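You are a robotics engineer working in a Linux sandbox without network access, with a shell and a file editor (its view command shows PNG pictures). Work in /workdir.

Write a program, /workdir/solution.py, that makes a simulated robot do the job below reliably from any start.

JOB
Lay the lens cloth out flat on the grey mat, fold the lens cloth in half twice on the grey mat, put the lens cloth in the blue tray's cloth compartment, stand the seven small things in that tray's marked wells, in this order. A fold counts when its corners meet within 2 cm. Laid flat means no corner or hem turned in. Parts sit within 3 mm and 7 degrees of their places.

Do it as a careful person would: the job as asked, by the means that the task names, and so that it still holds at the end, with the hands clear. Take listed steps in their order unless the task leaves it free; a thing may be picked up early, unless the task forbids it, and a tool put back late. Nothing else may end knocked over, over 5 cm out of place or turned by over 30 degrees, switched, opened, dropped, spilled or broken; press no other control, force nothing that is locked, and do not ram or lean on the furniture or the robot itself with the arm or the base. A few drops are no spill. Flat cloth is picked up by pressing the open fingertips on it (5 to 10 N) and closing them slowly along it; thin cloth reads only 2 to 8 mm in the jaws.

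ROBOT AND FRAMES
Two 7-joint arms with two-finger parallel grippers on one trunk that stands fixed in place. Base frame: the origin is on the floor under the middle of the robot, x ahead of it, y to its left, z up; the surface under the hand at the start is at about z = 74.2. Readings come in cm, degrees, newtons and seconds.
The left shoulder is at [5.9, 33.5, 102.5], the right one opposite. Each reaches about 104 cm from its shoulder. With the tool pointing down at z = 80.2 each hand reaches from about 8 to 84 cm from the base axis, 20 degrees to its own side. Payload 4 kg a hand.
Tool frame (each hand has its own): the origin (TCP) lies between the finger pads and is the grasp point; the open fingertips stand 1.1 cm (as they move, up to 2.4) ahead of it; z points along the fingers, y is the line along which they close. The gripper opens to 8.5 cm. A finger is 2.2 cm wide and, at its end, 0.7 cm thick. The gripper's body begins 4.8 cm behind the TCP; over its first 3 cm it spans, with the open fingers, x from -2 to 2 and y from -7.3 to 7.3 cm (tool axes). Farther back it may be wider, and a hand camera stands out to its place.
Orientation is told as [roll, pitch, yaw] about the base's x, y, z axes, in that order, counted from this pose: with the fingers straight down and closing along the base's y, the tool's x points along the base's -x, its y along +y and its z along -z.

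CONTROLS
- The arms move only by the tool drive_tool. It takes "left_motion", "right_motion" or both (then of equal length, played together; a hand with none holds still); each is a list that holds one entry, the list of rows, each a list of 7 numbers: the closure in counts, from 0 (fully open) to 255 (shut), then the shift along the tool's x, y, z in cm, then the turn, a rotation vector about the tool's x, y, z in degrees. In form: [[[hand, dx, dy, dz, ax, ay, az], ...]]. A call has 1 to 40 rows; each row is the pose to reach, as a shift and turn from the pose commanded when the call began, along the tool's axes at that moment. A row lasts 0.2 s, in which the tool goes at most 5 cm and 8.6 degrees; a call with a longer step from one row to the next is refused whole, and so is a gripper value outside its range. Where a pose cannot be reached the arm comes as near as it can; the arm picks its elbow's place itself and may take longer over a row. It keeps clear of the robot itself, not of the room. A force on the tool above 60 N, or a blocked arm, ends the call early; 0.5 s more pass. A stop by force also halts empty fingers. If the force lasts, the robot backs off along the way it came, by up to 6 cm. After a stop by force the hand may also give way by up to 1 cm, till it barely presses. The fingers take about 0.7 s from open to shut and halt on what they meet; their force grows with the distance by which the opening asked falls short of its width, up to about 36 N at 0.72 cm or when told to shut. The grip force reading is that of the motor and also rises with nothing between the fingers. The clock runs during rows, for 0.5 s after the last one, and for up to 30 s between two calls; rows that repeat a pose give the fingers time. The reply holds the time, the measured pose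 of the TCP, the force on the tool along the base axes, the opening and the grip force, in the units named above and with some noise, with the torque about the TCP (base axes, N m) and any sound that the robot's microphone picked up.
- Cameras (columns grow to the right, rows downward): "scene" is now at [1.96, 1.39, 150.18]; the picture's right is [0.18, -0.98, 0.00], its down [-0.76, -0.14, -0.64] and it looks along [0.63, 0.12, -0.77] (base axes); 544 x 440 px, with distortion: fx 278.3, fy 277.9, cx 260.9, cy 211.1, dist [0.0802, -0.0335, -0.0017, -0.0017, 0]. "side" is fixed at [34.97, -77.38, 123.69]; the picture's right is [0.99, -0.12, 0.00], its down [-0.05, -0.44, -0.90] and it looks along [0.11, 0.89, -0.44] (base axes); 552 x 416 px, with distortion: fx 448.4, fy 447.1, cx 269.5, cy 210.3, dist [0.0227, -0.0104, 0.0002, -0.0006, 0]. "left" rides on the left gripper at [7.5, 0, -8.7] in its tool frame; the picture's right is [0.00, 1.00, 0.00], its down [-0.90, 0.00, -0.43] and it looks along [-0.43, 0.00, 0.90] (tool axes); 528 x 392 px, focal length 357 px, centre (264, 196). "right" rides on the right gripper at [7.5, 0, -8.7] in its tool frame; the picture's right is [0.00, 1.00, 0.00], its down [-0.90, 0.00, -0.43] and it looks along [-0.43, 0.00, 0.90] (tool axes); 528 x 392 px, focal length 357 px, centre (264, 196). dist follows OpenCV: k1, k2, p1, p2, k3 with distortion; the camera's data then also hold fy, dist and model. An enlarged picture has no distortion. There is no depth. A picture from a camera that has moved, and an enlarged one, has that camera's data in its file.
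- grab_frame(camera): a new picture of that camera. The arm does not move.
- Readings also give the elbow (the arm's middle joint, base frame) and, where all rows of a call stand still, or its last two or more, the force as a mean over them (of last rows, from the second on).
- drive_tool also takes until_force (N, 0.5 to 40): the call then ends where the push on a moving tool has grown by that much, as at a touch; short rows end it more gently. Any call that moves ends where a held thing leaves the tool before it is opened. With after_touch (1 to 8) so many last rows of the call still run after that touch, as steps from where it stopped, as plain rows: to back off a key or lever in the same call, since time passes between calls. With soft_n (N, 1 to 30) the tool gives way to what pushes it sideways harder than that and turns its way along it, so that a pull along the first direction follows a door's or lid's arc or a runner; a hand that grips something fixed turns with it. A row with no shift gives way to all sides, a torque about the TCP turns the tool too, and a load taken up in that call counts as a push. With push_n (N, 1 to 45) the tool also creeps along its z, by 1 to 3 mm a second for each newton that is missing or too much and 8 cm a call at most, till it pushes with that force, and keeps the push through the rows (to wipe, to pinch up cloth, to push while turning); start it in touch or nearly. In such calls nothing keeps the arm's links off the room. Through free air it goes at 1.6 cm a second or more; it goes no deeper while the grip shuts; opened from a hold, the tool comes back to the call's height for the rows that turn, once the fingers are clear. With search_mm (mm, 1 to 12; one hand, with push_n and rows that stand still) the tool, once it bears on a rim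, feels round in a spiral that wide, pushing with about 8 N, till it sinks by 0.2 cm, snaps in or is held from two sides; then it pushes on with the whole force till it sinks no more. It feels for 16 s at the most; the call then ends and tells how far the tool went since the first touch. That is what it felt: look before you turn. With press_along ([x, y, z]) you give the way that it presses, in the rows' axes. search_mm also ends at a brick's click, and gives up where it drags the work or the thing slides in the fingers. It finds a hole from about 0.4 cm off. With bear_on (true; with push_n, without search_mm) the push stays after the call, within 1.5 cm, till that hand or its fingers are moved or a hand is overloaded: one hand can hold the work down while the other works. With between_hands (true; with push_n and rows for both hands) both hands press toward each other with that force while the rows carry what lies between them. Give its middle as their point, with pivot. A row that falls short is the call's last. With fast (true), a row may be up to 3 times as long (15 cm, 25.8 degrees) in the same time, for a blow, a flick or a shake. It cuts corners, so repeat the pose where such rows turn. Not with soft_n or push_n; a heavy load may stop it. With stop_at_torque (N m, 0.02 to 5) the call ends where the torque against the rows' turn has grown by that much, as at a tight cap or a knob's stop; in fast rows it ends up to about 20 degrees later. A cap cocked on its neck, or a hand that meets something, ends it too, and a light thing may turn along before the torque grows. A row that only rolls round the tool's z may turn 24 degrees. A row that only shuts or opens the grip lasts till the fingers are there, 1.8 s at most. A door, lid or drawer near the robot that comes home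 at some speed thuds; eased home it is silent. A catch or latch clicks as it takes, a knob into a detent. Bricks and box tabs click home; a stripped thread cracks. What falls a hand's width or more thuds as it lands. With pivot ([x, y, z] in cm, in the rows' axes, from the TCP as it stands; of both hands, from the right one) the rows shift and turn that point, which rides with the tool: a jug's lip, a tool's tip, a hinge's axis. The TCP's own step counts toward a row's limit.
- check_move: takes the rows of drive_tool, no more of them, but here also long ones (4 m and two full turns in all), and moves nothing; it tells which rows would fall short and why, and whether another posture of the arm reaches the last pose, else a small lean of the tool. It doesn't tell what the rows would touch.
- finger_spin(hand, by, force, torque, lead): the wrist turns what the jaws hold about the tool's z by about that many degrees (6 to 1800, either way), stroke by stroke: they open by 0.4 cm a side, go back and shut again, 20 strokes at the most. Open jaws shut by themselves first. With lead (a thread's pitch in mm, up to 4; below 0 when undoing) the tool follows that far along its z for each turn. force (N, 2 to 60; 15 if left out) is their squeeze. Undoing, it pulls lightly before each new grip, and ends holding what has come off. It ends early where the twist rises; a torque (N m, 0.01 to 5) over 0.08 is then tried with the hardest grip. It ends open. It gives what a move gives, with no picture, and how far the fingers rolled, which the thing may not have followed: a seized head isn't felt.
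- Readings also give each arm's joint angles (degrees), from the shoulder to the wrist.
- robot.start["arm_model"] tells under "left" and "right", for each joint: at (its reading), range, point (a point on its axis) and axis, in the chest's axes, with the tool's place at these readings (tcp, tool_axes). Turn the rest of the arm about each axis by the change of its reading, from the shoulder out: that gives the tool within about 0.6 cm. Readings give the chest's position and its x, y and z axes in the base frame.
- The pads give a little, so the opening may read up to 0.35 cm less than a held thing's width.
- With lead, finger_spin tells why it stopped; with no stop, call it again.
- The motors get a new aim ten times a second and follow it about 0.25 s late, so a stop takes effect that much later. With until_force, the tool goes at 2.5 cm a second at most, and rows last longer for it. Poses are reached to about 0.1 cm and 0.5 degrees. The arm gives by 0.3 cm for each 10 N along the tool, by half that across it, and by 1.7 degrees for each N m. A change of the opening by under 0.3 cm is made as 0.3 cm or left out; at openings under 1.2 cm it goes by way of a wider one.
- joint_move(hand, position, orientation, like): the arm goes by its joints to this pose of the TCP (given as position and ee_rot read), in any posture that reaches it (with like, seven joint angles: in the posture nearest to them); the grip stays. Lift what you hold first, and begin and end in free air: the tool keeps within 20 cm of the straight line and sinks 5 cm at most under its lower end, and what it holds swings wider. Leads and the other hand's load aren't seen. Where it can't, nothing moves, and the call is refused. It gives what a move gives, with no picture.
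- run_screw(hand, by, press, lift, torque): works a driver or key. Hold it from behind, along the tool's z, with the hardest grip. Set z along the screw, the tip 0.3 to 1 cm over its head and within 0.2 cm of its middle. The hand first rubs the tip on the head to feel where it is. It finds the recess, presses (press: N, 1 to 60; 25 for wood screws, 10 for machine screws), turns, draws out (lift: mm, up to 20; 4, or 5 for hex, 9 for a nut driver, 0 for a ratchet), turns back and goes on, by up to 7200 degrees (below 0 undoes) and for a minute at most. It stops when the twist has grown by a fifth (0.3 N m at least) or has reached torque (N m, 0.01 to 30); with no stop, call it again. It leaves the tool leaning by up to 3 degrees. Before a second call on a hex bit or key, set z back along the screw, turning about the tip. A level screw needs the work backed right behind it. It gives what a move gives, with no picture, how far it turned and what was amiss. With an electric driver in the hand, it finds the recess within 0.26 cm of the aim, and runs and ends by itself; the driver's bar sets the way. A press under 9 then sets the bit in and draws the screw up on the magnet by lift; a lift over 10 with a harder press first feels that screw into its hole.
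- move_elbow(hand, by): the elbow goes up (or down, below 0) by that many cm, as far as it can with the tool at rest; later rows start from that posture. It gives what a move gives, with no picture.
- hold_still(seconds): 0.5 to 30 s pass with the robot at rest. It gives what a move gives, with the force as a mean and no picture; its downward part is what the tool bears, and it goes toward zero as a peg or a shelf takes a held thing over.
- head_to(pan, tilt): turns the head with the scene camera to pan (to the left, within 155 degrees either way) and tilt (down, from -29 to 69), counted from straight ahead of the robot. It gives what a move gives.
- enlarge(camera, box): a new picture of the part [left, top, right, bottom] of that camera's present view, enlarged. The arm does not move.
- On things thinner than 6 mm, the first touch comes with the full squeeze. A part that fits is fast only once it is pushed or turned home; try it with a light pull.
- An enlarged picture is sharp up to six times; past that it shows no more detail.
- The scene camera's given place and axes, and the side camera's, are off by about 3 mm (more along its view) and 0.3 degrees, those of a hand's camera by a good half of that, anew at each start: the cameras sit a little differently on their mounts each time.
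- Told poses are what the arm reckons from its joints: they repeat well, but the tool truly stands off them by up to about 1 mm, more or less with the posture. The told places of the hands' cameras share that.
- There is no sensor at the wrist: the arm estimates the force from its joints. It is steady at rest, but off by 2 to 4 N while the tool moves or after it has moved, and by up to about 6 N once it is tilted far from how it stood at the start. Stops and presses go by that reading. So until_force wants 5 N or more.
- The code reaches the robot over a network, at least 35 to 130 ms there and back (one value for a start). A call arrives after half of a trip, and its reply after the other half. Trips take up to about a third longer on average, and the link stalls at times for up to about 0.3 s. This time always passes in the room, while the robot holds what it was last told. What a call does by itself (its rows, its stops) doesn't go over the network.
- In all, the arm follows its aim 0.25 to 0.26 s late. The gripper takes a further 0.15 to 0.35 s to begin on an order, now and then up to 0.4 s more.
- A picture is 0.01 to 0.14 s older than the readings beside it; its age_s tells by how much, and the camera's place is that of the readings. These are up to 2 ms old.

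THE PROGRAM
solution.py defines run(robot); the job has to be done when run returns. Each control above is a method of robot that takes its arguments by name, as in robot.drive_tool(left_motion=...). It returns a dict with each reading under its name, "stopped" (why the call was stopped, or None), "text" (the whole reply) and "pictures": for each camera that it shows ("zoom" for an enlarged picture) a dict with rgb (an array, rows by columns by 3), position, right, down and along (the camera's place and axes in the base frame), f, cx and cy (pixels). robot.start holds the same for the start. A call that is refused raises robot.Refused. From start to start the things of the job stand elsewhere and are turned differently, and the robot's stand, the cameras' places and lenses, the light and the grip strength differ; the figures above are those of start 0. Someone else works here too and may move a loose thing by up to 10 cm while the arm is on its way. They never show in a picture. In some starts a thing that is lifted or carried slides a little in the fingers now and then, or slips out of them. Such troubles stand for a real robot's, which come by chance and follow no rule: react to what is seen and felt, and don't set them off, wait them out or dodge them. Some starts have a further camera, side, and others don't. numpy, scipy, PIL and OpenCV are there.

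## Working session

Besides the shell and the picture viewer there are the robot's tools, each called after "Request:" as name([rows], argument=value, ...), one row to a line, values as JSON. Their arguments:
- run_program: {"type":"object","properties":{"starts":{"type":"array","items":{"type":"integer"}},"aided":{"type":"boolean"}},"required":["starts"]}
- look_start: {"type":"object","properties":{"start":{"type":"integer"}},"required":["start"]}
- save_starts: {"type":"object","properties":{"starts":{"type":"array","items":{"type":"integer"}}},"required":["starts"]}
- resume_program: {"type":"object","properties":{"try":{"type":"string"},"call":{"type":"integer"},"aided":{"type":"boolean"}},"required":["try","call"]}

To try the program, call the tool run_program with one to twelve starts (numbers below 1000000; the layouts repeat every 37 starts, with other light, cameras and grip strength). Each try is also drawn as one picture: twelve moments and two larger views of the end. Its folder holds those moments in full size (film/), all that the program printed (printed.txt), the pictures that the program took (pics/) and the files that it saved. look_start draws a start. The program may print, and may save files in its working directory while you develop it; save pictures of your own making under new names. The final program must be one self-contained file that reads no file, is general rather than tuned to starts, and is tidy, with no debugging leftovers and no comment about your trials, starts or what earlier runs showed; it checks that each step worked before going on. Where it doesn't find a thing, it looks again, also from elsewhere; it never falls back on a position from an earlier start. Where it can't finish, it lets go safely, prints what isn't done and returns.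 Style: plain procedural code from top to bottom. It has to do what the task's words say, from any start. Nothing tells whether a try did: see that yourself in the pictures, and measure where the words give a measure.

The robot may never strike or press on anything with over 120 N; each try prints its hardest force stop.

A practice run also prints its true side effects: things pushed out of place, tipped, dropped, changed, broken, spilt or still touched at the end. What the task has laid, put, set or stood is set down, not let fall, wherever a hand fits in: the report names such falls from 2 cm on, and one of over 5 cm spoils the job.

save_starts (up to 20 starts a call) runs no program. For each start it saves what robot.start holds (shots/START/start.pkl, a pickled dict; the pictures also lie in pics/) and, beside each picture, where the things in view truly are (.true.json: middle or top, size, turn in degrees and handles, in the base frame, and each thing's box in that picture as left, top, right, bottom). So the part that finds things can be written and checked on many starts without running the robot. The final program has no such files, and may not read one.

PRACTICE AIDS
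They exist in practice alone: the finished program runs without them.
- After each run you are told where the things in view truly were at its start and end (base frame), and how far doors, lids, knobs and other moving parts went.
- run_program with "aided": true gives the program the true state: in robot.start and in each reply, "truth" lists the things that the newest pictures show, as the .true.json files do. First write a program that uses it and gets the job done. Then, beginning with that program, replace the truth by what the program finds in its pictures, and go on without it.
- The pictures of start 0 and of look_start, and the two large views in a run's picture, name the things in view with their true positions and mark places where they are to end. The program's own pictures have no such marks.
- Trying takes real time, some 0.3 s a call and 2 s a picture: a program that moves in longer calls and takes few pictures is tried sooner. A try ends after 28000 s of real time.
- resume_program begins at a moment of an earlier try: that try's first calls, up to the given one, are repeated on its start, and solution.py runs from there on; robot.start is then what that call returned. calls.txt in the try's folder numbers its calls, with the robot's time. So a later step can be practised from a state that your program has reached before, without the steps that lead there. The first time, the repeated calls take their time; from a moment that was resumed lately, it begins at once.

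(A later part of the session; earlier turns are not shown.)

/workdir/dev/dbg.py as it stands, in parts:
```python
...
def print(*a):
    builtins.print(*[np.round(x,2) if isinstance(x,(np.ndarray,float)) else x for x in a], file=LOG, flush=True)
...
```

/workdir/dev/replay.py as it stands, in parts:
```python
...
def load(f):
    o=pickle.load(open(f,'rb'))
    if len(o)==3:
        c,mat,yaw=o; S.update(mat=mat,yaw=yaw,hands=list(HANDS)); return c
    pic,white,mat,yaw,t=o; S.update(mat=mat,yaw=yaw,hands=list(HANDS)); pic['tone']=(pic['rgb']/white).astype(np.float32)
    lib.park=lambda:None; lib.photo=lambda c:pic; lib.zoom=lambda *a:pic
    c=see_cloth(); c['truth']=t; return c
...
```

```bash
cd /workdir/dev; cat things.py s6.py dbg.py dthings.py
```

```text
# ---------------------------------------------------------------- the small things: handling them

def plan_grip(hand, p, yaws, pitches, span, thing=None):
    """The yaw and the pitch (a lean along the pads) for the TCP at p that are in reach and keep clearest."""
    balls, plans, opening = obstacles(thing), [], span + (1.6 if thing else 1.0)
    for yaw, pitch in itertools.product((wrist_yaw(hand, p, y) for y in yaws), pitches):
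        lean, turn = pitch * toward(yaw), abs(swing(hand, p, yaw))
        cost = abs(pitch) + 30 * abs(overreach(hand, p, lean)) + max(turn - 60, 0) / 10 + 5 * max(turn - WRIST_SWING, 0)
        cost += 60 * max(1.2 - gripper_gap(p, tool_axes(yaw, lean), opening, balls), 0)
        plans.append(dict(p=p, yaw=yaw, pitch=pitch, lean=lean, span=span, opening=opening, cost=cost))
    return min(plans, key=lambda plan: plan["cost"])


def span_of(thing, way):
    """The thing's width along a level way."""
    if thing["kind"] != BOX and thing["stands"]:
        return THINGS[thing["kind"]]["across"]
    return np.ptp(all_corners(thing["kind"]) @ (thing["R"].T @ vec(way, 0)))


def plan_take(hand, thing):
    """How to take a thing from above; the hand at the tray takes a box by its faces."""
    R, pitches = thing["R"], (0, 5, -5, 10, -10, 16, -16)
    if not thing["stands"]:
        p = vec(thing["xy"] - R[:2, 2], ground(thing["xy"]) + 2.75)
        turns = [heading(R[:, 2])]
    else:
        p = thing["foot"] + THINGS[thing["kind"]]["grip"] * UP
        turns = heading(R[:, 0]) + vec((0, 90)[:1 + (hand == "left")] if thing["kind"] == BOX else range(0, 180, 15))
    plans = [plan_grip(hand, p, (yaw, yaw + 180), pitches, span_of(thing, toward(yaw + 90)), thing) for yaw in turns]
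    return min(plans, key=lambda plan: plan["cost"] + plan["opening"])


def rise(hand, z):
    go(hand, dict(p=vec(pos(hand)[:2], max(pos(hand)[2], z)), step=2.5))


def look_closely(hand, rough):
    """Looks at a thing from three sides with the hand's camera; gives its exact pose, or None if it is not there."""
    kind, views, middle = rough["kind"], [], plan_take(hand, rough)["yaw"]
    rise(hand, 89)
    for turn in (90, -90, 0):
        yaw = easy_yaw(hand, rough["xy"], middle + turn)
        p = vec(rough["xy"] - (4.3 if rough["stands"] else 0) * toward(yaw), 89)
        go(hand, dict(p=p, yaw=easy_yaw(hand, p, yaw), lean=(0, 0), opening=FULL_OPENING), rest=2)
        views.append(shaded(photo(hand)))
    standing, lying = (refined(best_place(kind, views, rough["xy"], stances(kind, up), 4.2, 0.35), views) for up in (True, False))
    thing = lying if lying["fit"] > 1.1 * standing["fit"] else standing
    if thing["stands"]:
        sides = [best_place(kind, [pic], thing["xy"], [thing["R"]], 0.4, 0.05)["xy"] for pic in views[:2]]
        thing = {**thing, **resting(kind, np.mean(sides, axis=0), thing["R"])}
    still_there = match(thing, views[-1], np.zeros((1, 3)), 0.25)[0] > 0.4 * thing["score"]
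    return thing if thing["score"] > 0.17 and still_there else None


def take(hand, thing, plan):
    """Lowers the open fingers round a thing and shuts them; tells whether they hold it."""
    go(hand, dict(p=vec(plan["p"][:2], pos(hand)[2]), yaw=plan["yaw"], lean=plan["lean"], opening=plan["opening"]), rest=1)
    blocked = go(hand, dict(p=plan["p"], lean=plan["lean"], step=0.5), until_force=8)
    if not blocked or pos(hand)[2] < plan["p"][2] + 0.5:
        go(hand, dict(opening=0), rest=3)
        if 0.6 * plan["span"] < width(hand) < plan["span"] + 0.4:
            S["loose"] = [t for t in S["loose"] if norm(t["xy"] - thing["xy"]) > 2]
            return True
    release(hand, plan)
    return False


def release(hand, plan):
    """Opens the fingers a little and draws them up and away."""
    go(hand, dict(opening=max(plan["opening"], width(hand) + 1.0)), rest=3)
    go(hand, dict(p=pos(hand) + 4 * UP, step=1), dict(p=vec(pos(hand)[:2], max(pos(hand)[2] + 4, 89))))


def carry(hand, goal, height):
    """Takes the held thing to above the goal, low over all that is in its way; tells whether it is still held."""
    balls, (yaw, lean), shares = obstacles(), attitude(hand), np.linspace(0, 1, 15)
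    path = pos(hand)[:2] + shares[:, None] * (goal["p"] - pos(hand))[:2]
    near = np.linalg.norm(path[:, None] - balls[:, :2], axis=-1) < balls[:, 3] + 4.5
    tops = np.maximum((near * (balls[:, 2] + balls[:, 3])).max(1), np.where(is_open_bench(path, 4), MAT_TOP, BLOCK_TOP))
    rises = ndimage.maximum_filter1d(tops, 3) + height + 2.2
    rise(hand, rises[0])
    go(hand, *[dict(p=vec(xy, z), yaw=yaw + t * (goal["yaw"] - yaw), lean=lean + t * (goal["lean"] - lean))
               for xy, z, t in zip(path, rises, shares)], step=3.5, rest=1)
    return bool(holding([hand]))


def lower(hand, p, lean, free):
    """Goes down to p, feeling for a touch from free cm above it on; tells how far above p it came to rest."""
    go(hand, dict(p=vec(p[:2], min(p[2] + free, pos(hand)[2])), lean=lean, step=2), rest=1)
    go(hand, dict(p=p - 0.5 * UP, lean=lean, step=0.3), until_force=6)
    return pos(hand)[2] - p[2]


def free_spot():
    """A clear place on the mat that both hands reach with ease."""
    def cost(xy):
        crowd = max(14 - np.linalg.norm(obstacles()[:, :2] - xy, axis=1).min(), 0)
        return sum(abs(norm(xy - SHOULDER[h][:2]) - 50) for h in S["hands"]) + 10 * crowd

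    return min((on_bench(x, y) for x in range(-9, 13, 3) for y in range(-9, 13, 3)), key=cost)


def set_down(hand, thing, plan, yaws):
    """Sets the held thing down on the mat as it was taken, at one of the yaws; gives its new pose, or None."""
    spot, height = free_spot(), plan["p"][2] - ground(thing["xy"])
    goal = plan_grip(hand, vec(spot, MAT_TOP + height), yaws, [plan["pitch"]], plan["span"])
    if not carry(hand, goal, height):
        return None
    lower(hand, goal["p"], goal["lean"], 2.0)
    held = holding([hand])
    release(hand, goal)
    spin = turned(goal["yaw"] - plan["yaw"])
    moved = dict(resting(thing["kind"], spot + spin[:2, :2] @ (thing["xy"] - plan["p"][:2]), spin @ thing["R"]), score=1)
    S["loose"].append(moved)
    return moved if held else None


def look_at_wells():
    """Fits the tray's pose to two opposite views from the right hand, whose errors cancel; tells whether it fits."""
    for again in (False, True):
        if again and not find_tray():
            break
        rise("right", 91)
        views = []
        for side in (1, -1):
            p = vec(in_tray(*BLOCK_MIDDLE), 92)
            yaw = wrist_yaw("right", p, S["tray"][2] + 90 * side)
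            go("right", dict(p=p, yaw=yaw, lean=(0, 0), opening=FULL_OPENING), rest=2)
            views.append(shaded(photo("right")))
        if fit_tray(views, 1.0):
            return True
    return False


def put_in_well(hand, thing, plan, well):
    """Carries the held thing to its well and lowers it to the floor of it; tells whether it is in."""
    kind, height = thing["kind"], THINGS[thing["kind"]]["grip"]
    yaws = S["tray"][2] + vec((90, -90) if kind == BOX else range(0, 360, 15))
    goal = plan_grip(hand, vec(in_tray(*well), WELL_FLOOR + height), yaws, [plan["pitch"]], plan["span"])
    if not carry(hand, goal, height):
        return False
    short = lower(hand, goal["p"], goal["lean"], BLOCK_TOP - WELL_FLOOR + 2)
    if holding([hand]) and 1.7 < short < 4.5:
        play({hand: [(pos(hand), axes(hand), 0)] * 10}, push_n=8, search_mm=4)
        short = lower(hand, vec(pos(hand)[:2], goal["p"][2]), goal["lean"], 4)
    if not holding([hand]) or short > 1.7:
        return False
    release(hand, goal)
    S["stowed"].append(dict(kind=kind, xy=goal["p"][:2], foot=goal["p"] - height * UP, R=turned(S["tray"][2] + 90)))
    return True


def hand_for(thing):
    """The hand at the tray if it reaches the thing well, else the other one."""
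    near = norm(thing["xy"] - SHOULDER["right"][:2]) < 68 and from_bench(thing["xy"])[1] < MAT_HALF
    return "right" if near or "left" not in S["hands"] else "left"


def stow(kinds, well):
    """Stands a loose thing of the first kind in the well; kinds are all that are still loose."""
    thing, misses = None, 0
    for _ in range(9):
        if thing is None:
            seen = survey(kinds, misses > 1)
            if not seen:
                continue
            thing = seen[misses // 2 % len(seen)]
        hand = hand_for(thing)
        if OTHER[hand] in S["hands"]:
            park(OTHER[hand])
        if hand == "right" and thing["stands"] and not look_at_wells():
            return False
        thing = look_closely(hand, thing)
        plan = thing and plan_take(hand, thing)
        if not thing or not take(hand, thing, plan):
            thing, misses = None, misses + 1
        elif not thing["stands"]:
            thing = stand_up(hand, thing, plan)
        elif hand == "right" and put_in_well(hand, thing, plan, well):
            return True
        else:
            thing = set_down(hand, thing, plan, range(0, 360, 30)) if holding([hand]) else None
    return False


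def stow_things():
    """Stands all the small things in their wells; gives the names of those that are not in."""
    jobs = [(kind, well) for kind, thing in THINGS.items() for well in thing["wells"]]
    missing = []
    for k, (kind, well) in enumerate(jobs):
        if not stow([kind for kind, _ in jobs[k:]] + missing, well):
            missing.append(kind)
    return missing


def stand_up(hand, thing, plan):
    """Lays a held, lying thing across the mat, takes it again with a leaning hand and swings it upright."""
    thing = set_down(hand, thing, plan, [bearing(hand, free_spot()) + quarter for quarter in (90, -90)])
    if thing is None:
        return None
    way, height = thing["R"][:2, 2], THINGS[thing["kind"]]["grip"] - 2.2
    p = corner_pose(thing["foot"][:2] + (height - 0.5) * way, -45 * way, 0) + 0.1 * UP
    plan = plan_grip(hand, p, [heading(way)], [-45], span_of(thing, left_of(way)), thing)
    if not take(hand, thing, plan):
        return None
    ahead, over = (p - thing["foot"])[:2] @ way, p[2] - thing["foot"][2]
    go(hand, dict(p=p + 8 * UP, step=2))
    p = vec(thing["xy"] - over * way, MAT_TOP + ahead)
    go(hand, dict(p=p + 3 * UP, lean=45 * way), turn=5)
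    lower(hand, p, 45 * way, 1.5)
    go(hand, dict(opening=plan["opening"] + 0.5), rest=3)
    go(hand, dict(p=pos(hand) - 6 * axes(hand)[:, 2], step=1), dict(p=pos(hand) - 6 * axes(hand)[:, 2] + 8 * UP))
    tip = Rot.from_rotvec(-90 * vec(left_of(way), 0), degrees=True).as_matrix()
    return dict(resting(thing["kind"], thing["xy"], tip @ thing["R"]), score=1)
CAP=1000
def run(robot):
    begin(robot); find_bench(); m=truth("grey mat")[0]; mark("bench",S["mat"]-m["top"][:2],S["yaw"],S["hands"],S["mount"])
    try:
        find_tray()
        mark("missing",stow_things())
    except Late: mark("late")
    park()


import pickle, time, builtins
LOG=open("log.txt","w")
def print(*a):
    builtins.print(*[np.round(x,2) if isinstance(x,(np.ndarray,float)) else x for x in a], file=LOG, flush=True)
def dump(name, obj):
    pickle.dump(obj, open(name + ".pkl", "wb"))
def truth(name):
    return [t for t in S.get("truth",{}).values() if t["name"] == name]
def st(tag, h="left"):
    n=S["now"]; y,l=attitude(h)
    print(tag, h[0], n["t"], n[h+"_position"], round(y), l.round(), "F", n[h+"_ft_force"], "w", n[h+"_grip_width"], n[h+"_grasp_force"], (n["stopped"] or "")[:90])
class Spy:
    def __init__(s, r): s.r=r; s.start=r.start; s.Refused=r.Refused; s.n=0; S["t0"]=time.time()
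    def __getattr__(s, name):
        def call(**k):
            s.n+=1
            r=getattr(s.r,name)(**k)
            ts=r.get("truth") or []
            if ts and name in ("grab_frame","enlarge"):
                old={k:t for k,t in S.get("truth",{}).items() if t["name"] not in {u["name"] for u in ts}}
                S["truth"]={**old,**{(t["name"],i):t for i,t in enumerate(ts)}}
            extra=[x[:200] for x in r["text"].split("\n") if x and not x.startswith(("t:","left","right","chest","head","stopped"))]
            extra=[x for x in extra if not x.startswith("stops so far")]
            if name not in ("grab_frame","enlarge") and (extra or r.get("stopped")) and "as much as was asked" not in (r.get("stopped") or ""): print("    #%d"%s.n, name, (r.get("stopped") or "")[:110], *extra)
            return r
        return call
_begin=begin
def begin(robot): _begin(Spy(robot))
def mark(*a): print("#%d t=%.0f rt=%.0f"%(S["robot"].n,S["now"]["t"],time.time()-S["t0"]),*a)
def corners():
    return np.array(truth("lens cloth")[0]["own_corners"])[:,:2]
def wait(s):
    return note(S["robot"].hold_still(seconds=s))
class Late(Exception): pass
CAP=1100
def late():
    if time.time()-S["t0"]>CAP: raise Late()
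def wrapf(name, after):
    f=globals()[name]
    def g(*a,**k):
        r=f(*a,**k); after(r,*a,**k); return r
    globals()[name]=g
def tof(kind,xy):
    ts=truth(kind)
    return min(ts,key=lambda t:norm(vec(t["centre"][:2])-xy)) if ts else None
def tell(th):
    if th is None: return "None"
    t=tof(th["kind"],th["xy"]); s="%s %s %s sc %.2f fit %.2f"%(th["kind"][:9],"up" if th["stands"] else "LYING",from_bench(th["xy"]).round(1),th["score"],th.get("fit",0))
    if t: s+=" err %s tilt %s"%((th["xy"]-t["centre"][:2]).round(2),t["tilt"])+(" dyaw %.1f"%wrap(heading(th["R"][:,0])-t["yaw"],180) if th["kind"]==BOX else "")
    if t and "joint" in th: s+=" joint %s"%(th["joint"]-t["centre"][:2]).round(2)
    return s
_shaded=shaded
def shaded(pic):
    p=_shaded(pic); S["views"]=S.get("views",[])[-3:]+[p]; return p
def keep(tag,n,extra=None):
    S["nk"]=S.get("nk",0)+1; vs=S["views"][-n:]
    dump("%s%02d"%(tag,S["nk"]),([{k:v for k,v in p.items() if k not in("tone","shade")} for p in vs],[np.median((p["rgb"]/np.maximum(p["tone"],1e-6))[::9,::9].reshape(-1,3),0) for p in vs],S["mat"],S["yaw"],S.get("tray"),list(S["truth"].values()) if "truth" in S else [],extra))
    return "%s%02d"%(tag,S["nk"])
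_lc=look_closely
def look_closely(hand,rough):
    r=_lc(hand,rough); mark("look",hand,tell(r),keep("K",3,(rough,r))); late(); return r
wrapf("survey",lambda r,k,*a:mark("survey",len(S["loose"]),"of",len(k),[tell(t) for t in r[:2]],keep("V",2,k)))
wrapf("take",lambda r,h,t,p:print("   take",r,"w",width(h),"swing",round(swing(h,p["p"],p["yaw"])),"pitch",p["pitch"],"cost",round(p["cost"])))
def _ft(r,views,half):
    t=truth("lens care tray"); print("   tray",r,(S["tray"]-vec(t[0]["centre"][:2],t[0]["yaw"]+90)) if t else S["tray"],best_place(BLOCK,views,in_tray(*BLOCK_MIDDLE),[turned(S["tray"][2])],0.25,0.25)["score"].round(2),keep("T",len(views)))
wrapf("fit_tray",_ft)
wrapf("lower",lambda r,h,p,l,f:print("   lower dz",pos(h)[2]-p[2],"F",S["now"][h+"_ft_force"],"w",width(h)))
wrapf("put_in_well",lambda r,h,t,*a:mark("PUT",t["kind"],r))
wrapf("set_down",lambda r,h,*a:mark("set",h,r is not None))
wrapf("stand_up",lambda r,h,*a:mark("stand_up",h,r is not None))
```

```bash
cd /workdir/dev; cat e31.py e32.py e33.py e34.py e35.py e36.py; cat fold_041.py; cat sheet2.py vs.py; cat /workdir/runs/041_start40/log.txt | tail -40
```

```text
def run(robot):
    restore(robot); cloth=see_cloth(); flat_order(); shot(vec(S["mat"],74),18,"flat")
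    fold_once(cloth); park(); out=-toward(S["yaw"]); c=tc(); mid=vec(c[:,:2].mean(0)-7*out,74); shot(mid,17,"fold1")
    for it in range(3):
        done=True
        for j,h in ((0,"right"),(2,"left")):
            c=tc()[S["order"],:2]; b,t=c[j],c[j+1]; shift=b-t; inw=unit(c[2-j]-b)
            if norm(shift)>0.6:
                done=False; xy=t+3*inw-(3 if shift@out>0 else 9)*out-max(shift@out-2,0)*out
                stroke(h,xy,shift*1.1); tcs("stroke %s"%shift.round(1))
        if done: break
    park(); shot(mid,17,"squared")
def run(robot):
    restore(robot); c=tc(); S["order"]=list(np.argsort(from_bench(c)[:,1]+0.01*c[:,2])); c=c[S["order"],:2]
    h="right"; r,l=c[:2].mean(0),c[2:].mean(0); way=unit(l-r); inw=-left_of(way); mid=(r+l)/2+6.5*inw; M=vec(mid,75)
    scoop2(h,mid-norm(l-r)/2*way,way); shot(M,17,"scoop")
    tipgo(h,(mid-7*way,78.5,0*way),(mid-3*way,81.5,0*way),(mid,82.3,0*way),rest=1); shot(M,17,"top"); st("top",h)
    tipgo(h,(mid+4*way,81,-10*way),(mid+7*way,78.3,-20*way),(mid+8.5*way,75.8,-25*way),rest=1); shot(M,17,"down"); st("down",h)
    go(h,dict(opening=3.5),rest=4); shot(M+vec(8*way,0),9,"open")
    tipgo(h,(mid+12*way,75.8,-25*way),rest=1); shot(M+vec(8*way,0),9,"sweep1")
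    tipgo(h,(mid+18*way,75.8,-25*way),rest=1); shot(M+vec(8*way,0),9,"sweep2")
    go(h,dict(p=pos(h)+10*UP)); park(h); shot(M+vec(7*way,0),11,"end")
def run(robot):
    restore(robot); S["opening"]["right"]=0; c=tc(); S["order"]=list(np.argsort(from_bench(c)[:,1]+0.01*c[:,2]))
    h="right"; r,l=vec(40.55,-18.35),vec(42.95,11.05); way=unit(l-r); inw=-left_of(way); mid=(r+l)/2+6.5*inw; M=vec(mid,75)
    tipgo(h,(mid-7*way,78.5,0*way),(mid-3*way,81.5,0*way),(mid,82.3,-10*way),(mid+4.5*way,82,-20*way),(mid+8.4*way,79.8,-20*way),(mid+5.5*way,82.7,-20*way),rest=1); shot(M,17,"top"); st("top",h)
    go(h,dict(opening=6),rest=4); shot(M+vec(8*way,0),9,"open")
    go(h,dict(p=pos(h)-5*axes(h)[:,2],step=2),dict(p=pos(h)-5*axes(h)[:,2]+8*UP)); park(h); shot(M+vec(7*way,0),11,"end")
def run(robot):
    restore(robot); S["opening"]["right"]=0; c=tc(); S["order"]=list(np.argsort(from_bench(c)[:,1]+0.01*c[:,2]))
    h="right"; r,l=vec(40.55,-18.35),vec(42.95,11.05); way=unit(l-r); inw=-left_of(way); mid=(r+l)/2+6.5*inw; M=vec(mid,75)
    tipgo(h,(mid-7*way,78.5,0*way),(mid-3*way,81.5,0*way),(mid,82.3,0*way),(mid+5*way,81.5,-5*way),(mid+8.5*way,78.5,-10*way),(mid+9.2*way,76,-10*way),rest=1); tcs("down")
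    go(h,dict(opening=4.5),rest=4); go(h,dict(p=pos(h)+7*UP,step=2)); shot(M+vec(7*way,0),11,"open")
    sweep(h,mid+0.8*inw+4*way,11*way); park(h); shot(M+vec(7*way,0),11,"end")
def run(robot):
    restore(robot); c=tc(); S["order"]=list(np.argsort(from_bench(c)[:,1]+0.01*c[:,2]))
    h="right"; r,l=vec(40.55,-18.35),vec(42.95,11.05); way=unit(l-r); inw=-left_of(way); mid=(r+l)/2+6.5*inw; M=vec(mid,75)
    sweep(h,mid+0.8*inw+4*way,11*way); park(h); shot(M+vec(7*way,0),11,"end")
def run(robot):
    restore(robot); S["opening"]["right"]=0; c=tc(); S["order"]=list(np.argsort(from_bench(c)[:,1]+0.01*c[:,2]))
    h="right"; r,l=vec(40.55,-18.35),vec(42.95,11.05); way=unit(l-r); inw=-left_of(way); mid=(r+l)/2+6.5*inw; M=vec(mid,75)
    tipgo(h,(mid-7*way,78.5,0*way),(mid-3*way,81.5,0*way),(mid,82.3,0*way),(mid+5*way,81.5,0*way),(mid+8.5*way,78.5,0*way),(mid+9.0*way,75.5,0*way),rest=1); tcs("down")
    p,R=pos(h),axes(h)
    play({h:[(p-vec(g/2*way,tip_ahead(0)-tip_ahead(g)),R,g) for g in list(np.linspace(0.6,6,10))+[6]*6]}); shot(M+vec(7*way,0),11,"Qopen"); shot(M+vec(7*way,0),11,"Qopen","side")
    go(h,dict(p=pos(h)+vec(3*way,3),step=0.5),rest=2); shot(M+vec(7*way,0),11,"away")
    go(h,dict(p=pos(h)+7*UP,step=2)); park(h); shot(M+vec(7*way,0),11,"end")


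# ---------------------------------------------------------------- the cloth: folding it

def lay_doubled(ends, way, leans, tilt):
    """Lays the cloth that hangs doubled from both hands down along way, the fold last, and lets it go."""
    def stop(h, back, z, share):
        p = vec(ends[h] - back * way, z)
        return dict(p=p, step=2.2, lean=leans[h] - share * tilt * way, yaw=easy_yaw(h, p, attitude(h)[0]))

    move({h: [stop(h, 21, 92, 0)] for h in HANDS}, rest=3)
    move({h: [stop(h, *point) for point in ((19, 89.5, 0.2), (13, 85.5, 0.5), (7, 81.5, 0.8), (3, 78.7, 1), (0, 77.4, 1))]
          for h in HANDS})
    move({h: [dict(opening=2.5)] for h in HANDS}, rest=3)
    move({h: [dict(p=pos(h) - 5 * axes(h)[:, 2], step=1.5), dict(p=pos(h) - 5 * axes(h)[:, 2] + 8 * UP)] for h in HANDS})


def fold_once(cloth):
    """Lifts the cloth by the middles of its side hems, turns it and lays it down doubled; gives the open side's way."""
    frame = frame_round(cloth)
    across = unit(side_middle(frame, (0, 1)) - side_middle(frame, (0, -1)))
    sign = 1 if S["mat"][1] > 0 else -1
    turn = wrap(S["yaw"] + 90 + 90 * sign - heading(across))
    spots = {h: side_middle(frame, (0, SIDE[h])) - 1.6 * SIDE[h] * across for h in HANDS}
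    plans = {h: plan_pinch(h, spots[h], heading(across) + 90, spots[OTHER[h]], turn) for h in HANDS}
    if len(pinch(plans, V["op1"])) < 2:
        let_go(HANDS)
        return None
    move({h: [dict(p=vec(spots[h], 93), lean=(0, 0), step=2)] for h in HANDS})
    move({h: [dict(p=pos(h) + vec(2.5 * SIDE[h] * across, 0), step=0.4)] for h in HANDS}, until_force=5)
    half, way = norm(pos("left") - pos("right")) / 2 - 0.2, -sign * toward(S["yaw"] + 90)
    hung("f1")
    routes = {h: [] for h in HANDS}
    for t in np.linspace(0.125, 1, 8):
        for h in HANDS:
            p = vec(S["mat"] - 10 * t * way + SIDE[h] * half * toward(heading(across) + t * turn), 93)
            routes[h].append(dict(p=p, step=3, yaw=easy_yaw(h, p, plans[h]["yaw"] + t * turn)))
    move(routes)
    ends = {h: routes[h][-1]["p"][:2] + (15.5 + V["tilt"] / 25) * way for h in HANDS}
    S["way1"] = toward(heading(way) - turn)
    lay_doubled(ends, way, {h: vec(0, 0) for h in HANDS}, V["tilt"])
    return -way


def outline_beyond(cloth, spot, out):
    """The outline's outermost point on the line through spot along out."""
    near = cloth["outline"][abs((cloth["outline"] - spot) @ left_of(out)) < 1.2]
    return spot + ((near - spot) @ out).max() * out


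def stroke(hand, xy, shift, depth=0.1):
    """Sets the shut fingertips down at xy and draws them along by shift."""
    plan = plan_press(hand, xy, xy - unit(shift), shift)
    hover({hand: plan}, 0)
    go(hand, dict(p=pos(hand) - 4 * UP, step=0.5), until_force=5)
    go(hand, dict(p=pos(hand) - depth * UP), dict(p=pos(hand) + vec(shift, -depth), step=0.6), rest=1)
    go(hand, dict(p=pos(hand) + 9 * UP))


def fold_again(hem, crease):
    """Lifts the doubled cloth by the middles of its fold and its lower hem and lays it down in four."""
    out, opening = unit(hem - crease), V["op2"]
    first = "left" if out @ toward(S["yaw"] + 90) > 0 else "right"
    leans = {first: -V["lean"] * out, OTHER[first]: 10 * out}
    places = {first: corner_pose(hem - V["bite"] * out, leans[first], opening),
              OTHER[first]: corner_pose(crease + 1.2 * out, leans[OTHER[first]], opening) + 0.2 * UP}
    hover({h: dict(xy=places[h][:2], yaw=wrist_yaw(h, places[h], heading(leans[h])), lean=leans[h]) for h in HANDS}, opening)
    move({h: [dict(p=places[h] + 0.15 * UP, step=1)] for h in HANDS}, rest=1)
    st("   down", first); st("   down", OTHER[first]); print("   places", places)
    play({h: [(pos(h), axes(h), g) for g in (opening,) * 4 + (0,)] for h in HANDS}, push_n=8)
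    leans = {h: 13 * unit(leans[h]) for h in HANDS}
    spots = {first: hem - 1.4 * out, OTHER[first]: crease + 1.8 * out}
    move({h: [dict(p=vec(spots[h], 81), lean=leans[h], step=1.2)] for h in HANDS}, rest=1)
    held = len(holding(HANDS)) == 2
    move({h: [dict(p=vec(spots[h], 92), step=2)] for h in HANDS}, rest=2)
    hung("f2")
    way = left_of(out) * np.sign(-left_of(out) @ toward(S["yaw"]))
    shift = (np.clip(52 - norm(S["mat"]), -8, 8) - 6.5 - from_bench(hem)[0]) * toward(S["yaw"])
    lay_doubled({h: spots[h] + shift for h in HANDS}, way, leans, V["tilt"])
    return held


def is_doubled(cloth):
    deep, wide = sorted(frame_size(cloth))
    return 14 < deep < 16.6 and 28.5 < wide < 31.5 and cloth["share"] > 0.45


def is_quartered(cloth):
    return 13.5 < min(frame_size(cloth)) and max(frame_size(cloth)) < 17.3 and cloth["share"] > 0.22


def scoop(hand, edge, inward, turn):
    """Pins the folded cloth with one finger while the other sweeps its last fold up against it: all layers are held."""
    opening = 6.8
    xy = edge + (opening / 2 - 0.7) * inward
    yaw = min((wrist_yaw(hand, xy, heading(inward) + quarter) for quarter in (90, -90)),
              key=lambda y: max(abs(swing(hand, xy, y)), abs(swing(hand, in_tray(*COMPARTMENT), y + turn))))
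    hover({hand: dict(xy=xy, yaw=yaw, lean=4 * inward)}, opening)
    go(hand, dict(p=vec(xy, MAT_TOP + 0.4 + tip_ahead(opening)), step=1))
    gaps = vec([opening] * 3, np.linspace(opening, 1.5, 11), [1.5] * 3)
    play({hand: [(pos(hand) + vec((opening - g) / 2 * inward, 0), axes(hand), g * (k < 14)) for k, g in enumerate(gaps)]},
         push_n=8)


def carry_to_tray(cloth, side):
    """Takes the folded cloth by its last fold, lifts it over the tray's wall and lays it in the compartment."""
    hand, frame = "right", frame_round(cloth)
    out = unit(side_middle(frame, side) - side_middle(frame, -side))
    way = toward(S["tray_yaw"] - 90)
    turn = wrap(heading(way) - heading(out))
    scoop(hand, outline_beyond(cloth, side_middle(frame, side), out), -out, turn)
    goal, yaw, start = in_tray(*COMPARTMENT), attitude(hand)[0], pos(hand)[:2]
    go(hand, dict(p=vec(start + out, 82), lean=-15 * out, step=1.5), rest=1)
    if not holding([hand]):
        return False
    go(hand, dict(p=vec(start - 3 * out, 91), lean=(0, 0), step=1.5), rest=1)
    hung("carry")
    path = ((-17, 91, 0), (-8, 90, 10), (-5, 87, 15), (0, 83, 25), (5, 78.8, 30))
    go(hand, *[dict(p=vec(goal + s * way, z), yaw=yaw + turn, lean=-lean * way, step=1.5) for s, z, lean in path], turn=5)
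    go(hand, dict(opening=2.5), rest=3)
    go(hand, dict(p=pos(hand) - 4 * axes(hand)[:, 2], step=1.5), dict(p=pos(hand) + 10 * UP))
    return True
import sys,glob,cv2,numpy as np
d=sorted(glob.glob('/workdir/runs/%s*'%(sys.argv[1] if len(sys.argv)>1 else '')))[-1]; w=int(sys.argv[2]) if len(sys.argv)>2 else 400
fs=sorted(glob.glob(d+'/s[0-9]*.png')); fs=eval('fs['+(sys.argv[3] if len(sys.argv)>3 else ':')+']'); n=1600//w
ims=[cv2.resize(cv2.imread(f),(w,int(w*.81)),interpolation=cv2.INTER_AREA) for f in fs]
ims+=[np.zeros_like(ims[0])]*(-len(ims)%n if len(ims)>n else 0)
cv2.imwrite('/tmp/a.png',np.vstack([np.hstack(ims[i:i+n]) for i in range(0,len(ims),n)])); print(d); print(open(d+'/log.txt').read()[-3500:])
import sys,glob,numpy as np,cv2
run=sys.argv[1]; w=int(sys.argv[2]) if len(sys.argv)>2 else 170; sl=sys.argv[3] if len(sys.argv)>3 else ':9'; pat=sys.argv[4] if len(sys.argv)>4 else 'v*.png'
rows=[]
for d in sorted(sum([glob.glob(f'/workdir/runs/{r}*' if '_' not in r else f'/workdir/runs/{r}') for r in run.split(',')],[])):
    fs=eval('sorted(glob.glob(d+"/"+pat))['+sl+']')
    ims=[cv2.resize(cv2.imread(f),(w,w),interpolation=cv2.INTER_AREA) for f in fs]
    if ims: cv2.putText(ims[0],d.split('start')[1],(3,w-5),0,0.6,(255,255,0),2); rows.append(ims)
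n=max(map(len,rows))
if len(rows)==1 and n>5:
    r=rows[0]; n=1600//w; rows=[r[i:i+n] for i in range(0,len(r),n)]
cv2.imwrite('/tmp/a.png',np.vstack([np.hstack(r+[np.zeros((w,w,3),np.uint8)]*(n-len(r))) for r in rows]))
   pinch left [-1.19 14.61] -87 [ 0. -0.] cost 0 w 0.21 err 0.05
   pinch right [ 0.57 -8.94] -267 [-0.  0.] cost 0 w 1.08 err 0.03
   holding [0.21, 1.08]
   lay [0.21, 1.08] 25.12
   two: -3.45 1 17
#92 t=214 rt=634 see 5 share 0.92 size [29.92 29.38] gaps [0.16 0.58 0.26 1.47] 0.94 [[-8.4, -16.2], [20.9, -13.7], [17.7, 14.0], [-9.6, 12.8]]
   drag [[-8.4, 11.8], [-7.3, -15.0]] [[-5.3, 1.2], [-6.4, 0.2]]
#101 t=230 rt=671 see 6 share 0.97 size [30.41 29.91] gaps [0.08 0.31 0.02 1.28] 0.99 [[-14.7, -15.9], [15.0, -15.1], [14.4, 13.9], [-14.7, 14.0]]
#101 t=230 rt=671 FLAT 1 {'op1': 6.6, 'tilt': 0, 'lean': 32, 'op2': 6.4, 'bite': 0.4}
   holding [0.21, 0.25]
   pinch left [ 0.76 12.48] -90 [-0. -0.] cost 0 w 0.21 err 0.09
   pinch right [  0.63 -14.23] -90 [-0. -0.] cost 33 w 0.25 err 0.07
#110 t=249 rt=724   hung f1 [[0.9, -15.9, 78.2], [1.4, -14.5, 78.9], [2.1, 14.4, 80.5], [1.5, 13.6, 77.7]] pairs 1.49 1.0 XY 30.33
      w [0.21, 0.25] [52.22  7.45 93.08] [ 52.09 -20.25  92.98]
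#119 t=269 rt=789 see 7 share 0.5 size [31.8  14.79] gaps [2.11 0.92 0.35 1.83] 0.5 [[-14.7, -6.5], [-13.3, -6.4], [15.3, -4.4], [15.2, -6.6]]
#120 t=269 rt=791 FOLD1 False [[-14.7, -6.5, 74.3], [-13.3, -6.4, 74.4], [15.2, -6.6, 74.6], [15.3, -4.4, 76.5]] pairs 1.4 2.2 XY 30.07
#131 t=287 rt=822   stroke [-1.5  0.7] [[-14.7, -6.5, 74.3], [-14.9, -5.7, 74.3], [15.1, -6.6, 74.6], [13.8, -5.1, 76.4]] pairs 0.82 1.98 XY 30.01
#139 t=303 rt=854   stroke [ 1.4 -0.9] [[-14.7, -6.5, 74.3], [-13.6, -6.7, 74.4], [15.1, -6.6, 74.6], [15.4, -5.8, 76.0]] pairs 1.12 0.85 XY 30.11
#147 t=320 rt=885   stroke [-1.2  1. ] [[-14.7, -6.5, 74.3], [-14.9, -6.0, 74.3], [15.1, -6.6, 74.6], [13.9, -6.3, 75.9]] pairs 0.54 1.24 XY 30.01
#155 t=336 rt=917   stroke [1.3 0.4] [[-14.7, -6.5, 74.3], [-13.6, -6.2, 74.4], [15.1, -6.6, 74.6], [15.4, -5.8, 75.9]] pairs 1.14 0.85 XY 30.11
#163 t=353 rt=949   stroke [-1.2  0.4] [[-14.7, -6.5, 74.3], [-14.7, -6.0, 74.4], [15.1, -6.6, 74.6], [14.0, -6.1, 75.9]] pairs 0.5 1.21 XY 29.81
#171 t=371 rt=983   stroke [1.2 0.2] [[-14.7, -6.5, 74.3], [-13.6, -6.1, 74.4], [15.1, -6.6, 74.6], [15.3, -5.9, 76.0]] pairs 1.17 0.73 XY 30.01
#174 t=376 rt=991 see 8 share 0.5 size [31.2 14.8] gaps [1.61 1.   0.4  0.6 ] 0.5 [[-14.7, -6.5], [-13.6, -6.1], [15.3, -5.9], [15.1, -6.6]]
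#175 t=376 rt=992 SQUARED [[-14.7, -6.5, 74.3], [-13.6, -6.1, 74.4], [15.1, -6.6, 74.6], [15.3, -5.9, 76.0]] pairs 1.17 0.73 XY 30.01
   hem [ 51.7  -12.31] [ 51.7  -12.05] [-0.15 -0.15 -0.1  -0.15] [52.63  2.29]
   down r 387.0 [51.74, -12.09, 76.45] -273 [ 2. 32.] F [-1.8, -0.9, 0.3] w 6.4 0.0 
   down l 387.0 [52.49, 0.32, 76.62] -94 [ -1. -10.] F [0.2, 0.5, 0.2] w 6.44 0.0 
   places {'right': array([ 51.72103987, -12.11250828,  76.38775653]), 'left': array([52.50495112,  0.37247083, 76.47787064])}
   holding [0.21, 0.32]
#186 t=397 rt=1069   hung f2 [[-2.5, -7.4, 78.5], [-1.9, -5.3, 78.3], [3.3, -6.6, 78.0], [3.4, -5.7, 78.3]] pairs 2.18 0.91 XY 6.14
      w [0.21, 0.32] [52.55  0.41 92.01] [ 51.79 -11.02  92.02]
#194 t=411 rt=1144 see 9 share 0.23 size [15.28 15.33] gaps [0.98 1.34 1.89 1.28] 0.25 [[4.2, -8.7], [4.8, -6.9], [5.5, -7.1], [5.7, -8.0]]
#195 t=411 rt=1145 FOLD2 True [[4.2, -8.7, 74.3], [4.8, -6.9, 74.3], [5.7, -8.0, 74.9], [5.5, -7.1, 76.5]] pairs 1.9 0.92 XY 2.06
   scoop r 430.9 [49.77, -5.27, 76.75] -278 [ 4. -0.] F [-3.5, 2.4, 7.5] w 0.44 32.6 
#205 t=431 rt=1207 scooped [[4.1, -8.8, 74.3], [4.8, -6.9, 74.3], [5.5, -8.2, 74.8], [4.8, -7.3, 76.4]] pairs 2.02 1.14 XY 2.02
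   holding [0.4]
#208 t=435 rt=1241   hung carry [[0.6, -6.9, 79.5], [0.4, -3.8, 79.3], [2.5, -6.7, 79.8], [3.5, -6.7, 81.7]] pairs 3.11 1.0 XY 4.24
      w [2.43, 0.4] [ 51.69  42.48 107.95] [52.82 -5.65 90.94]
#215 t=450 rt=1328 see 10 share 0.22 size [15.  14.4] gaps [1.22 1.17 1.34 1.7 ] 0.21 [[-0.0, -27.4], [-3.2, -28.7], [0.7, -29.0], [0.1, -27.3]]
#216 t=450 rt=1329 TRAY [[-0.0, -27.4, 74.5], [-3.2, -28.7, 74.5], [0.1, -27.3, 74.8], [0.7, -29.0, 75.7]] pairs 3.45 1.8 XY 3.91
```

```bash
cd /workdir/runs; for r in 046 047 048 050 051 052; do echo == $r; cat ${r}_start40/log.txt | cut -c1-220; done; sed -n 1,64p ../dev/s5.py | cut -c1-260 | head -30; python3 - <<E
import json,glob
f=glob.glob('/workdir/shots/40/**/*.true.json',recursive=True)+glob.glob('/workdir/shots/0/**/*.true.json',recursive=True)
print(f[:2])
d=json.load(open(f[0]))
d=d if isinstance(d,list) else d.get('things',d)
for t in d:
    if 'cloth' in str(t.get('name')): print(t)
E
```

```text
== 046
scoop r 323.4 [47.56, -13.8, 76.66] -185 [0. 4.] F [-2.2, -5.4, 7.2] w 0.68 7.3 
#9 t=323 rt=49 scoop [[-8.8, -10.2, 76.7], [-9.1, -10.3, 76.9], [-8.5, 16.4, 74.3], [-8.6, 16.7, 74.3]] pairs 0.32 0.32 XY 27.0 top 77.6
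#11 t=327 rt=65 top [[-8.8, 0.4, 84.0], [-9.2, 0.4, 84.2], [-8.5, 16.4, 74.3], [-8.6, 16.8, 74.3]] pairs 0.4 0.41 XY 16.41 top 84.9
top r 326.9 [48.07, -3.93, 84.27] -185 [-0.  0.] F [-1.5, -0.6, -0.6] w 0.29 33.0 
#13 t=330 rt=81 down [[-7.9, 9.7, 78.3], [-8.4, 9.8, 78.5], [-8.5, 16.4, 74.3], [-8.6, 16.8, 74.3]] pairs 0.51 0.41 XY 7.13 top 78.5
down r 329.9 [49.04, 5.22, 77.82] -185 [ -2. -25.] F [-1.6, 1.0, -0.6] w 0.29 32.6 
#15 t=332 rt=88 open [[-9.0, 9.9, 75.0], [-8.9, 11.8, 77.3], [-8.5, 16.4, 74.3], [-8.6, 16.8, 74.3]] pairs 1.9 0.41 XY 6.91 top 77.3
#17 t=333 rt=94 sweep1 [[-8.9, 9.9, 75.5], [-8.1, 15.9, 74.9], [-8.5, 16.4, 74.3], [-8.6, 16.8, 74.3]] pairs 6.05 0.41 XY 6.91 top 77.1
#19 t=335 rt=99 sweep2 [[-8.9, 10.0, 75.5], [-8.1, 15.9, 74.8], [-8.5, 16.4, 74.3], [-8.6, 16.8, 74.3]] pairs 5.95 0.41 XY 6.81 top 77.1
#22 t=341 rt=105 end [[-8.9, 10.0, 75.5], [-8.1, 15.9, 74.8], [-8.5, 16.4, 74.3], [-8.6, 16.8, 74.3]] pairs 5.95 0.41 XY 6.81 top 77.1
== 047
#6 t=329 rt=29 top [[-9.0, 6.6, 83.3], [-8.5, 6.5, 83.1], [-8.5, 16.4, 74.3], [-8.6, 16.8, 74.3]] pairs 0.51 0.41 XY 10.3 top 83.3
top r 329.1 [48.51, 1.71, 82.87] -185 [ -2. -30.] F [-1.9, 0.8, -0.4] w 0.29 31.9 
#8 t=331 rt=37 open [[-8.8, 14.1, 74.7], [-8.0, 13.1, 75.1], [-8.5, 16.4, 74.3], [-8.6, 16.8, 74.3]] pairs 1.28 0.41 XY 3.75 top 76.5
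#11 t=337 rt=43 end [[-8.8, 14.1, 74.7], [-8.0, 13.1, 75.1], [-8.5, 16.4, 74.3], [-8.6, 16.8, 74.3]] pairs 1.28 0.41 XY 3.75 top 76.5
== 048
#6 t=330 rt=40 top [[-8.5, 10.7, 82.1], [-8.0, 10.6, 81.8], [-8.5, 16.4, 74.3], [-8.6, 16.8, 74.3]] pairs 0.51 0.41 XY 6.23 top 82.1
top r 330.2 [48.94, 5.92, 81.44] -185 [ -2. -30.] F [-1.0, 1.1, -1.0] w 0.29 31.9 
#8 t=332 rt=49 open [[-8.1, 17.4, 75.0], [-7.3, 15.1, 77.2], [-8.6, 16.4, 74.3], [-8.7, 16.8, 74.3]] pairs 2.44 0.41 XY 2.44 top 77.2
#11 t=339 rt=57 end [[-8.1, 17.4, 75.0], [-7.3, 15.1, 77.2], [-8.6, 16.4, 74.3], [-8.7, 16.8, 74.3]] pairs 2.44 0.41 XY 2.44 top 77.2
== 050
#6 t=330 rt=36 down [[-8.5, 10.1, 78.1], [-8.1, 10.1, 77.9], [-8.5, 16.4, 74.3], [-8.6, 16.8, 74.3]] pairs 0.4 0.41 XY 6.72 top 78.5
#9 t=334 rt=47 open [[-9.0, 11.4, 75.9], [-9.1, 10.8, 75.6], [-8.6, 16.4, 74.3], [-8.6, 16.8, 74.3]] pairs 0.61 0.4 XY 6.02 top 76.0
  touch tips z 74.41
  swept tips z 74.73
#15 t=350 rt=87 end [[-8.2, 20.8, 74.3], [-8.8, 16.0, 75.1], [-8.6, 16.4, 74.3], [-8.7, 16.9, 74.3]] pairs 4.84 0.51 XY 4.84 top 76.8
== 051
#9 t=350 rt=34 end [[-7.3, 16.1, 75.5], [-6.3, 21.5, 74.2], [-8.6, 16.4, 74.3], [-8.5, 17.1, 74.3]] pairs 5.49 0.71 XY 5.59 top 77.2
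== 052
#6 t=330 rt=34 down [[-8.5, 9.6, 77.3], [-8.1, 9.6, 77.1], [-8.5, 16.4, 74.3], [-8.6, 16.8, 74.3]] pairs 0.4 0.41 XY 7.22 top 78.1
#8 t=334 rt=52 Qopen [[-9.7, 8.0, 75.0], [-9.3, 7.3, 74.9], [-8.5, 16.4, 74.3], [-8.6, 16.8, 74.3]] pairs 0.81 0.41 XY 9.53 top 76.7
#10 t=334 rt=54 Qopen [[-9.7, 8.0, 75.0], [-9.3, 7.3, 74.9], [-8.5, 16.4, 74.3], [-8.6, 16.8, 74.3]] pairs 0.81 0.41 XY 9.53 top 76.7
#12 t=337 rt=61 away [[-9.6, 7.9, 75.0], [-9.3, 7.3, 74.8], [-8.5, 16.4, 74.3], [-8.6, 16.8, 74.3]] pairs 0.67 0.41 XY 9.53 top 76.5
#15 t=343 rt=67 end [[-9.6, 7.9, 75.0], [-9.3, 7.3, 74.8], [-8.5, 16.4, 74.3], [-8.6, 16.8, 74.3]] pairs 0.67 0.41 XY 9.53 top 76.5
CAP=1500
import os
COMPARTMENT=(-5.2,0)
def in_tray(x,y): return S["tray"]+x*toward(S["tray_yaw"])+y*toward(S["tray_yaw"]+90)
def tc():
    photo("scene"); return np.array(truth("lens cloth")[0]["own_corners"])
def tcs(tag):
    c=tc(); l=from_bench(c); o=S.get("order",[0,1,2,3])
    mark(tag,np.c_[l,c[:,2]][o].round(1).tolist(),"pairs",norm(l[o[0]]-l[o[1]]),norm(l[o[2]]-l[o[3]]),"XY",round(max(norm(a-b) for a in l for b in l),2))
def hung(tag):
    S["n3"]=S.get("n3",0)+1; tcs("  hung "+tag); print("      w",[width(h) for h in HANDS],pos("left"),pos("right"))
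    p=zoom("scene",S["scene"],[vec(pos(h)[:2]+d,z) for h in (HANDS if tag!="carry" else ["right"]) for z in (73,93) for d in (vec(0,9),vec(0,-9))])
    cv2.imwrite("h%02d.png"%S["n3"],p["rgb"][...,::-1])
def handpic(h,spot,out,z=74.4,height=22):
    go(h, dict(p=vec(pos(h)[:2], max(pos(h)[2], 87))))
    yaw=heading(-out); p=vec(spot,90); w=wrist_yaw(h,p,yaw); yaw=easy_yaw(h,p,w)
    pic=hand_view(h,vec(spot,z),height,yaw); S["n2"]=S.get("n2",0)+1
    dump("L%02d"%S["n2"],({k:v for k,v in pic.items() if k!="tone"},S["white"][h],spot,out,truth("lens cloth"),S["order"])); cv2.imwrite("l%02d.png"%S["n2"],pic["rgb"][...,::-1]); return pic
def variant(tag):
    os.makedirs("/tmp/var"+tag,exist_ok=True)
    for k in range(99):
        try: os.mkdir("/tmp/var%s/%d"%(tag,k)); return k
        except FileExistsError: pass
wrapf("scoop",lambda r,h,*a:(st("   scoop",h),tcs("scooped")))
wrapf("stroke",lambda r,h,xy,sh,*a,**k:tcs("  stroke %s"%np.round(sh,1)))
wrapf("holding",lambda r,hs:print("   holding",[width(h) for h in hs]))
V={}
def nearer(xy):
    return "right" if from_bench(xy)[0]*S["mat"][1]>0 else "left"
def run(robot):
['/workdir/shots/0/pics/000_side.true.json', '/workdir/shots/0/pics/000_scene.true.json']
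{'name': 'lens cloth', 'centre': [63.8, 38.0, 76.0], 'corners': [[73.3, 27.6, 74.4], [61.4, 47.3, 74.2], [57.3, 46.6, 74.1], [70.0, 25.7, 74.8]], 'top_z': 80.7, 'own_corners': [[57.3, 46.6, 74.1], [63.3, 41.2, 74.1], [70.9, 26.2, 74.2], [58.8, 32.6, 74.1]], 'lies_open': 0.21, 'box': [293, 153, 365, 198]}
{'name': "blue tray's cloth compartment", 'top': [44.8, -22.5, 74.4], 'size': [19.8, 19.4], 'yaw': -90.0}
```

```bash
cd /workdir; python3 dev/sheet2.py 046 400 >/dev/null; cp /tmp/a.png /tmp/b.png; python3 dev/sheet2.py 048 530 >/dev/null
```

```text
(no output)
```

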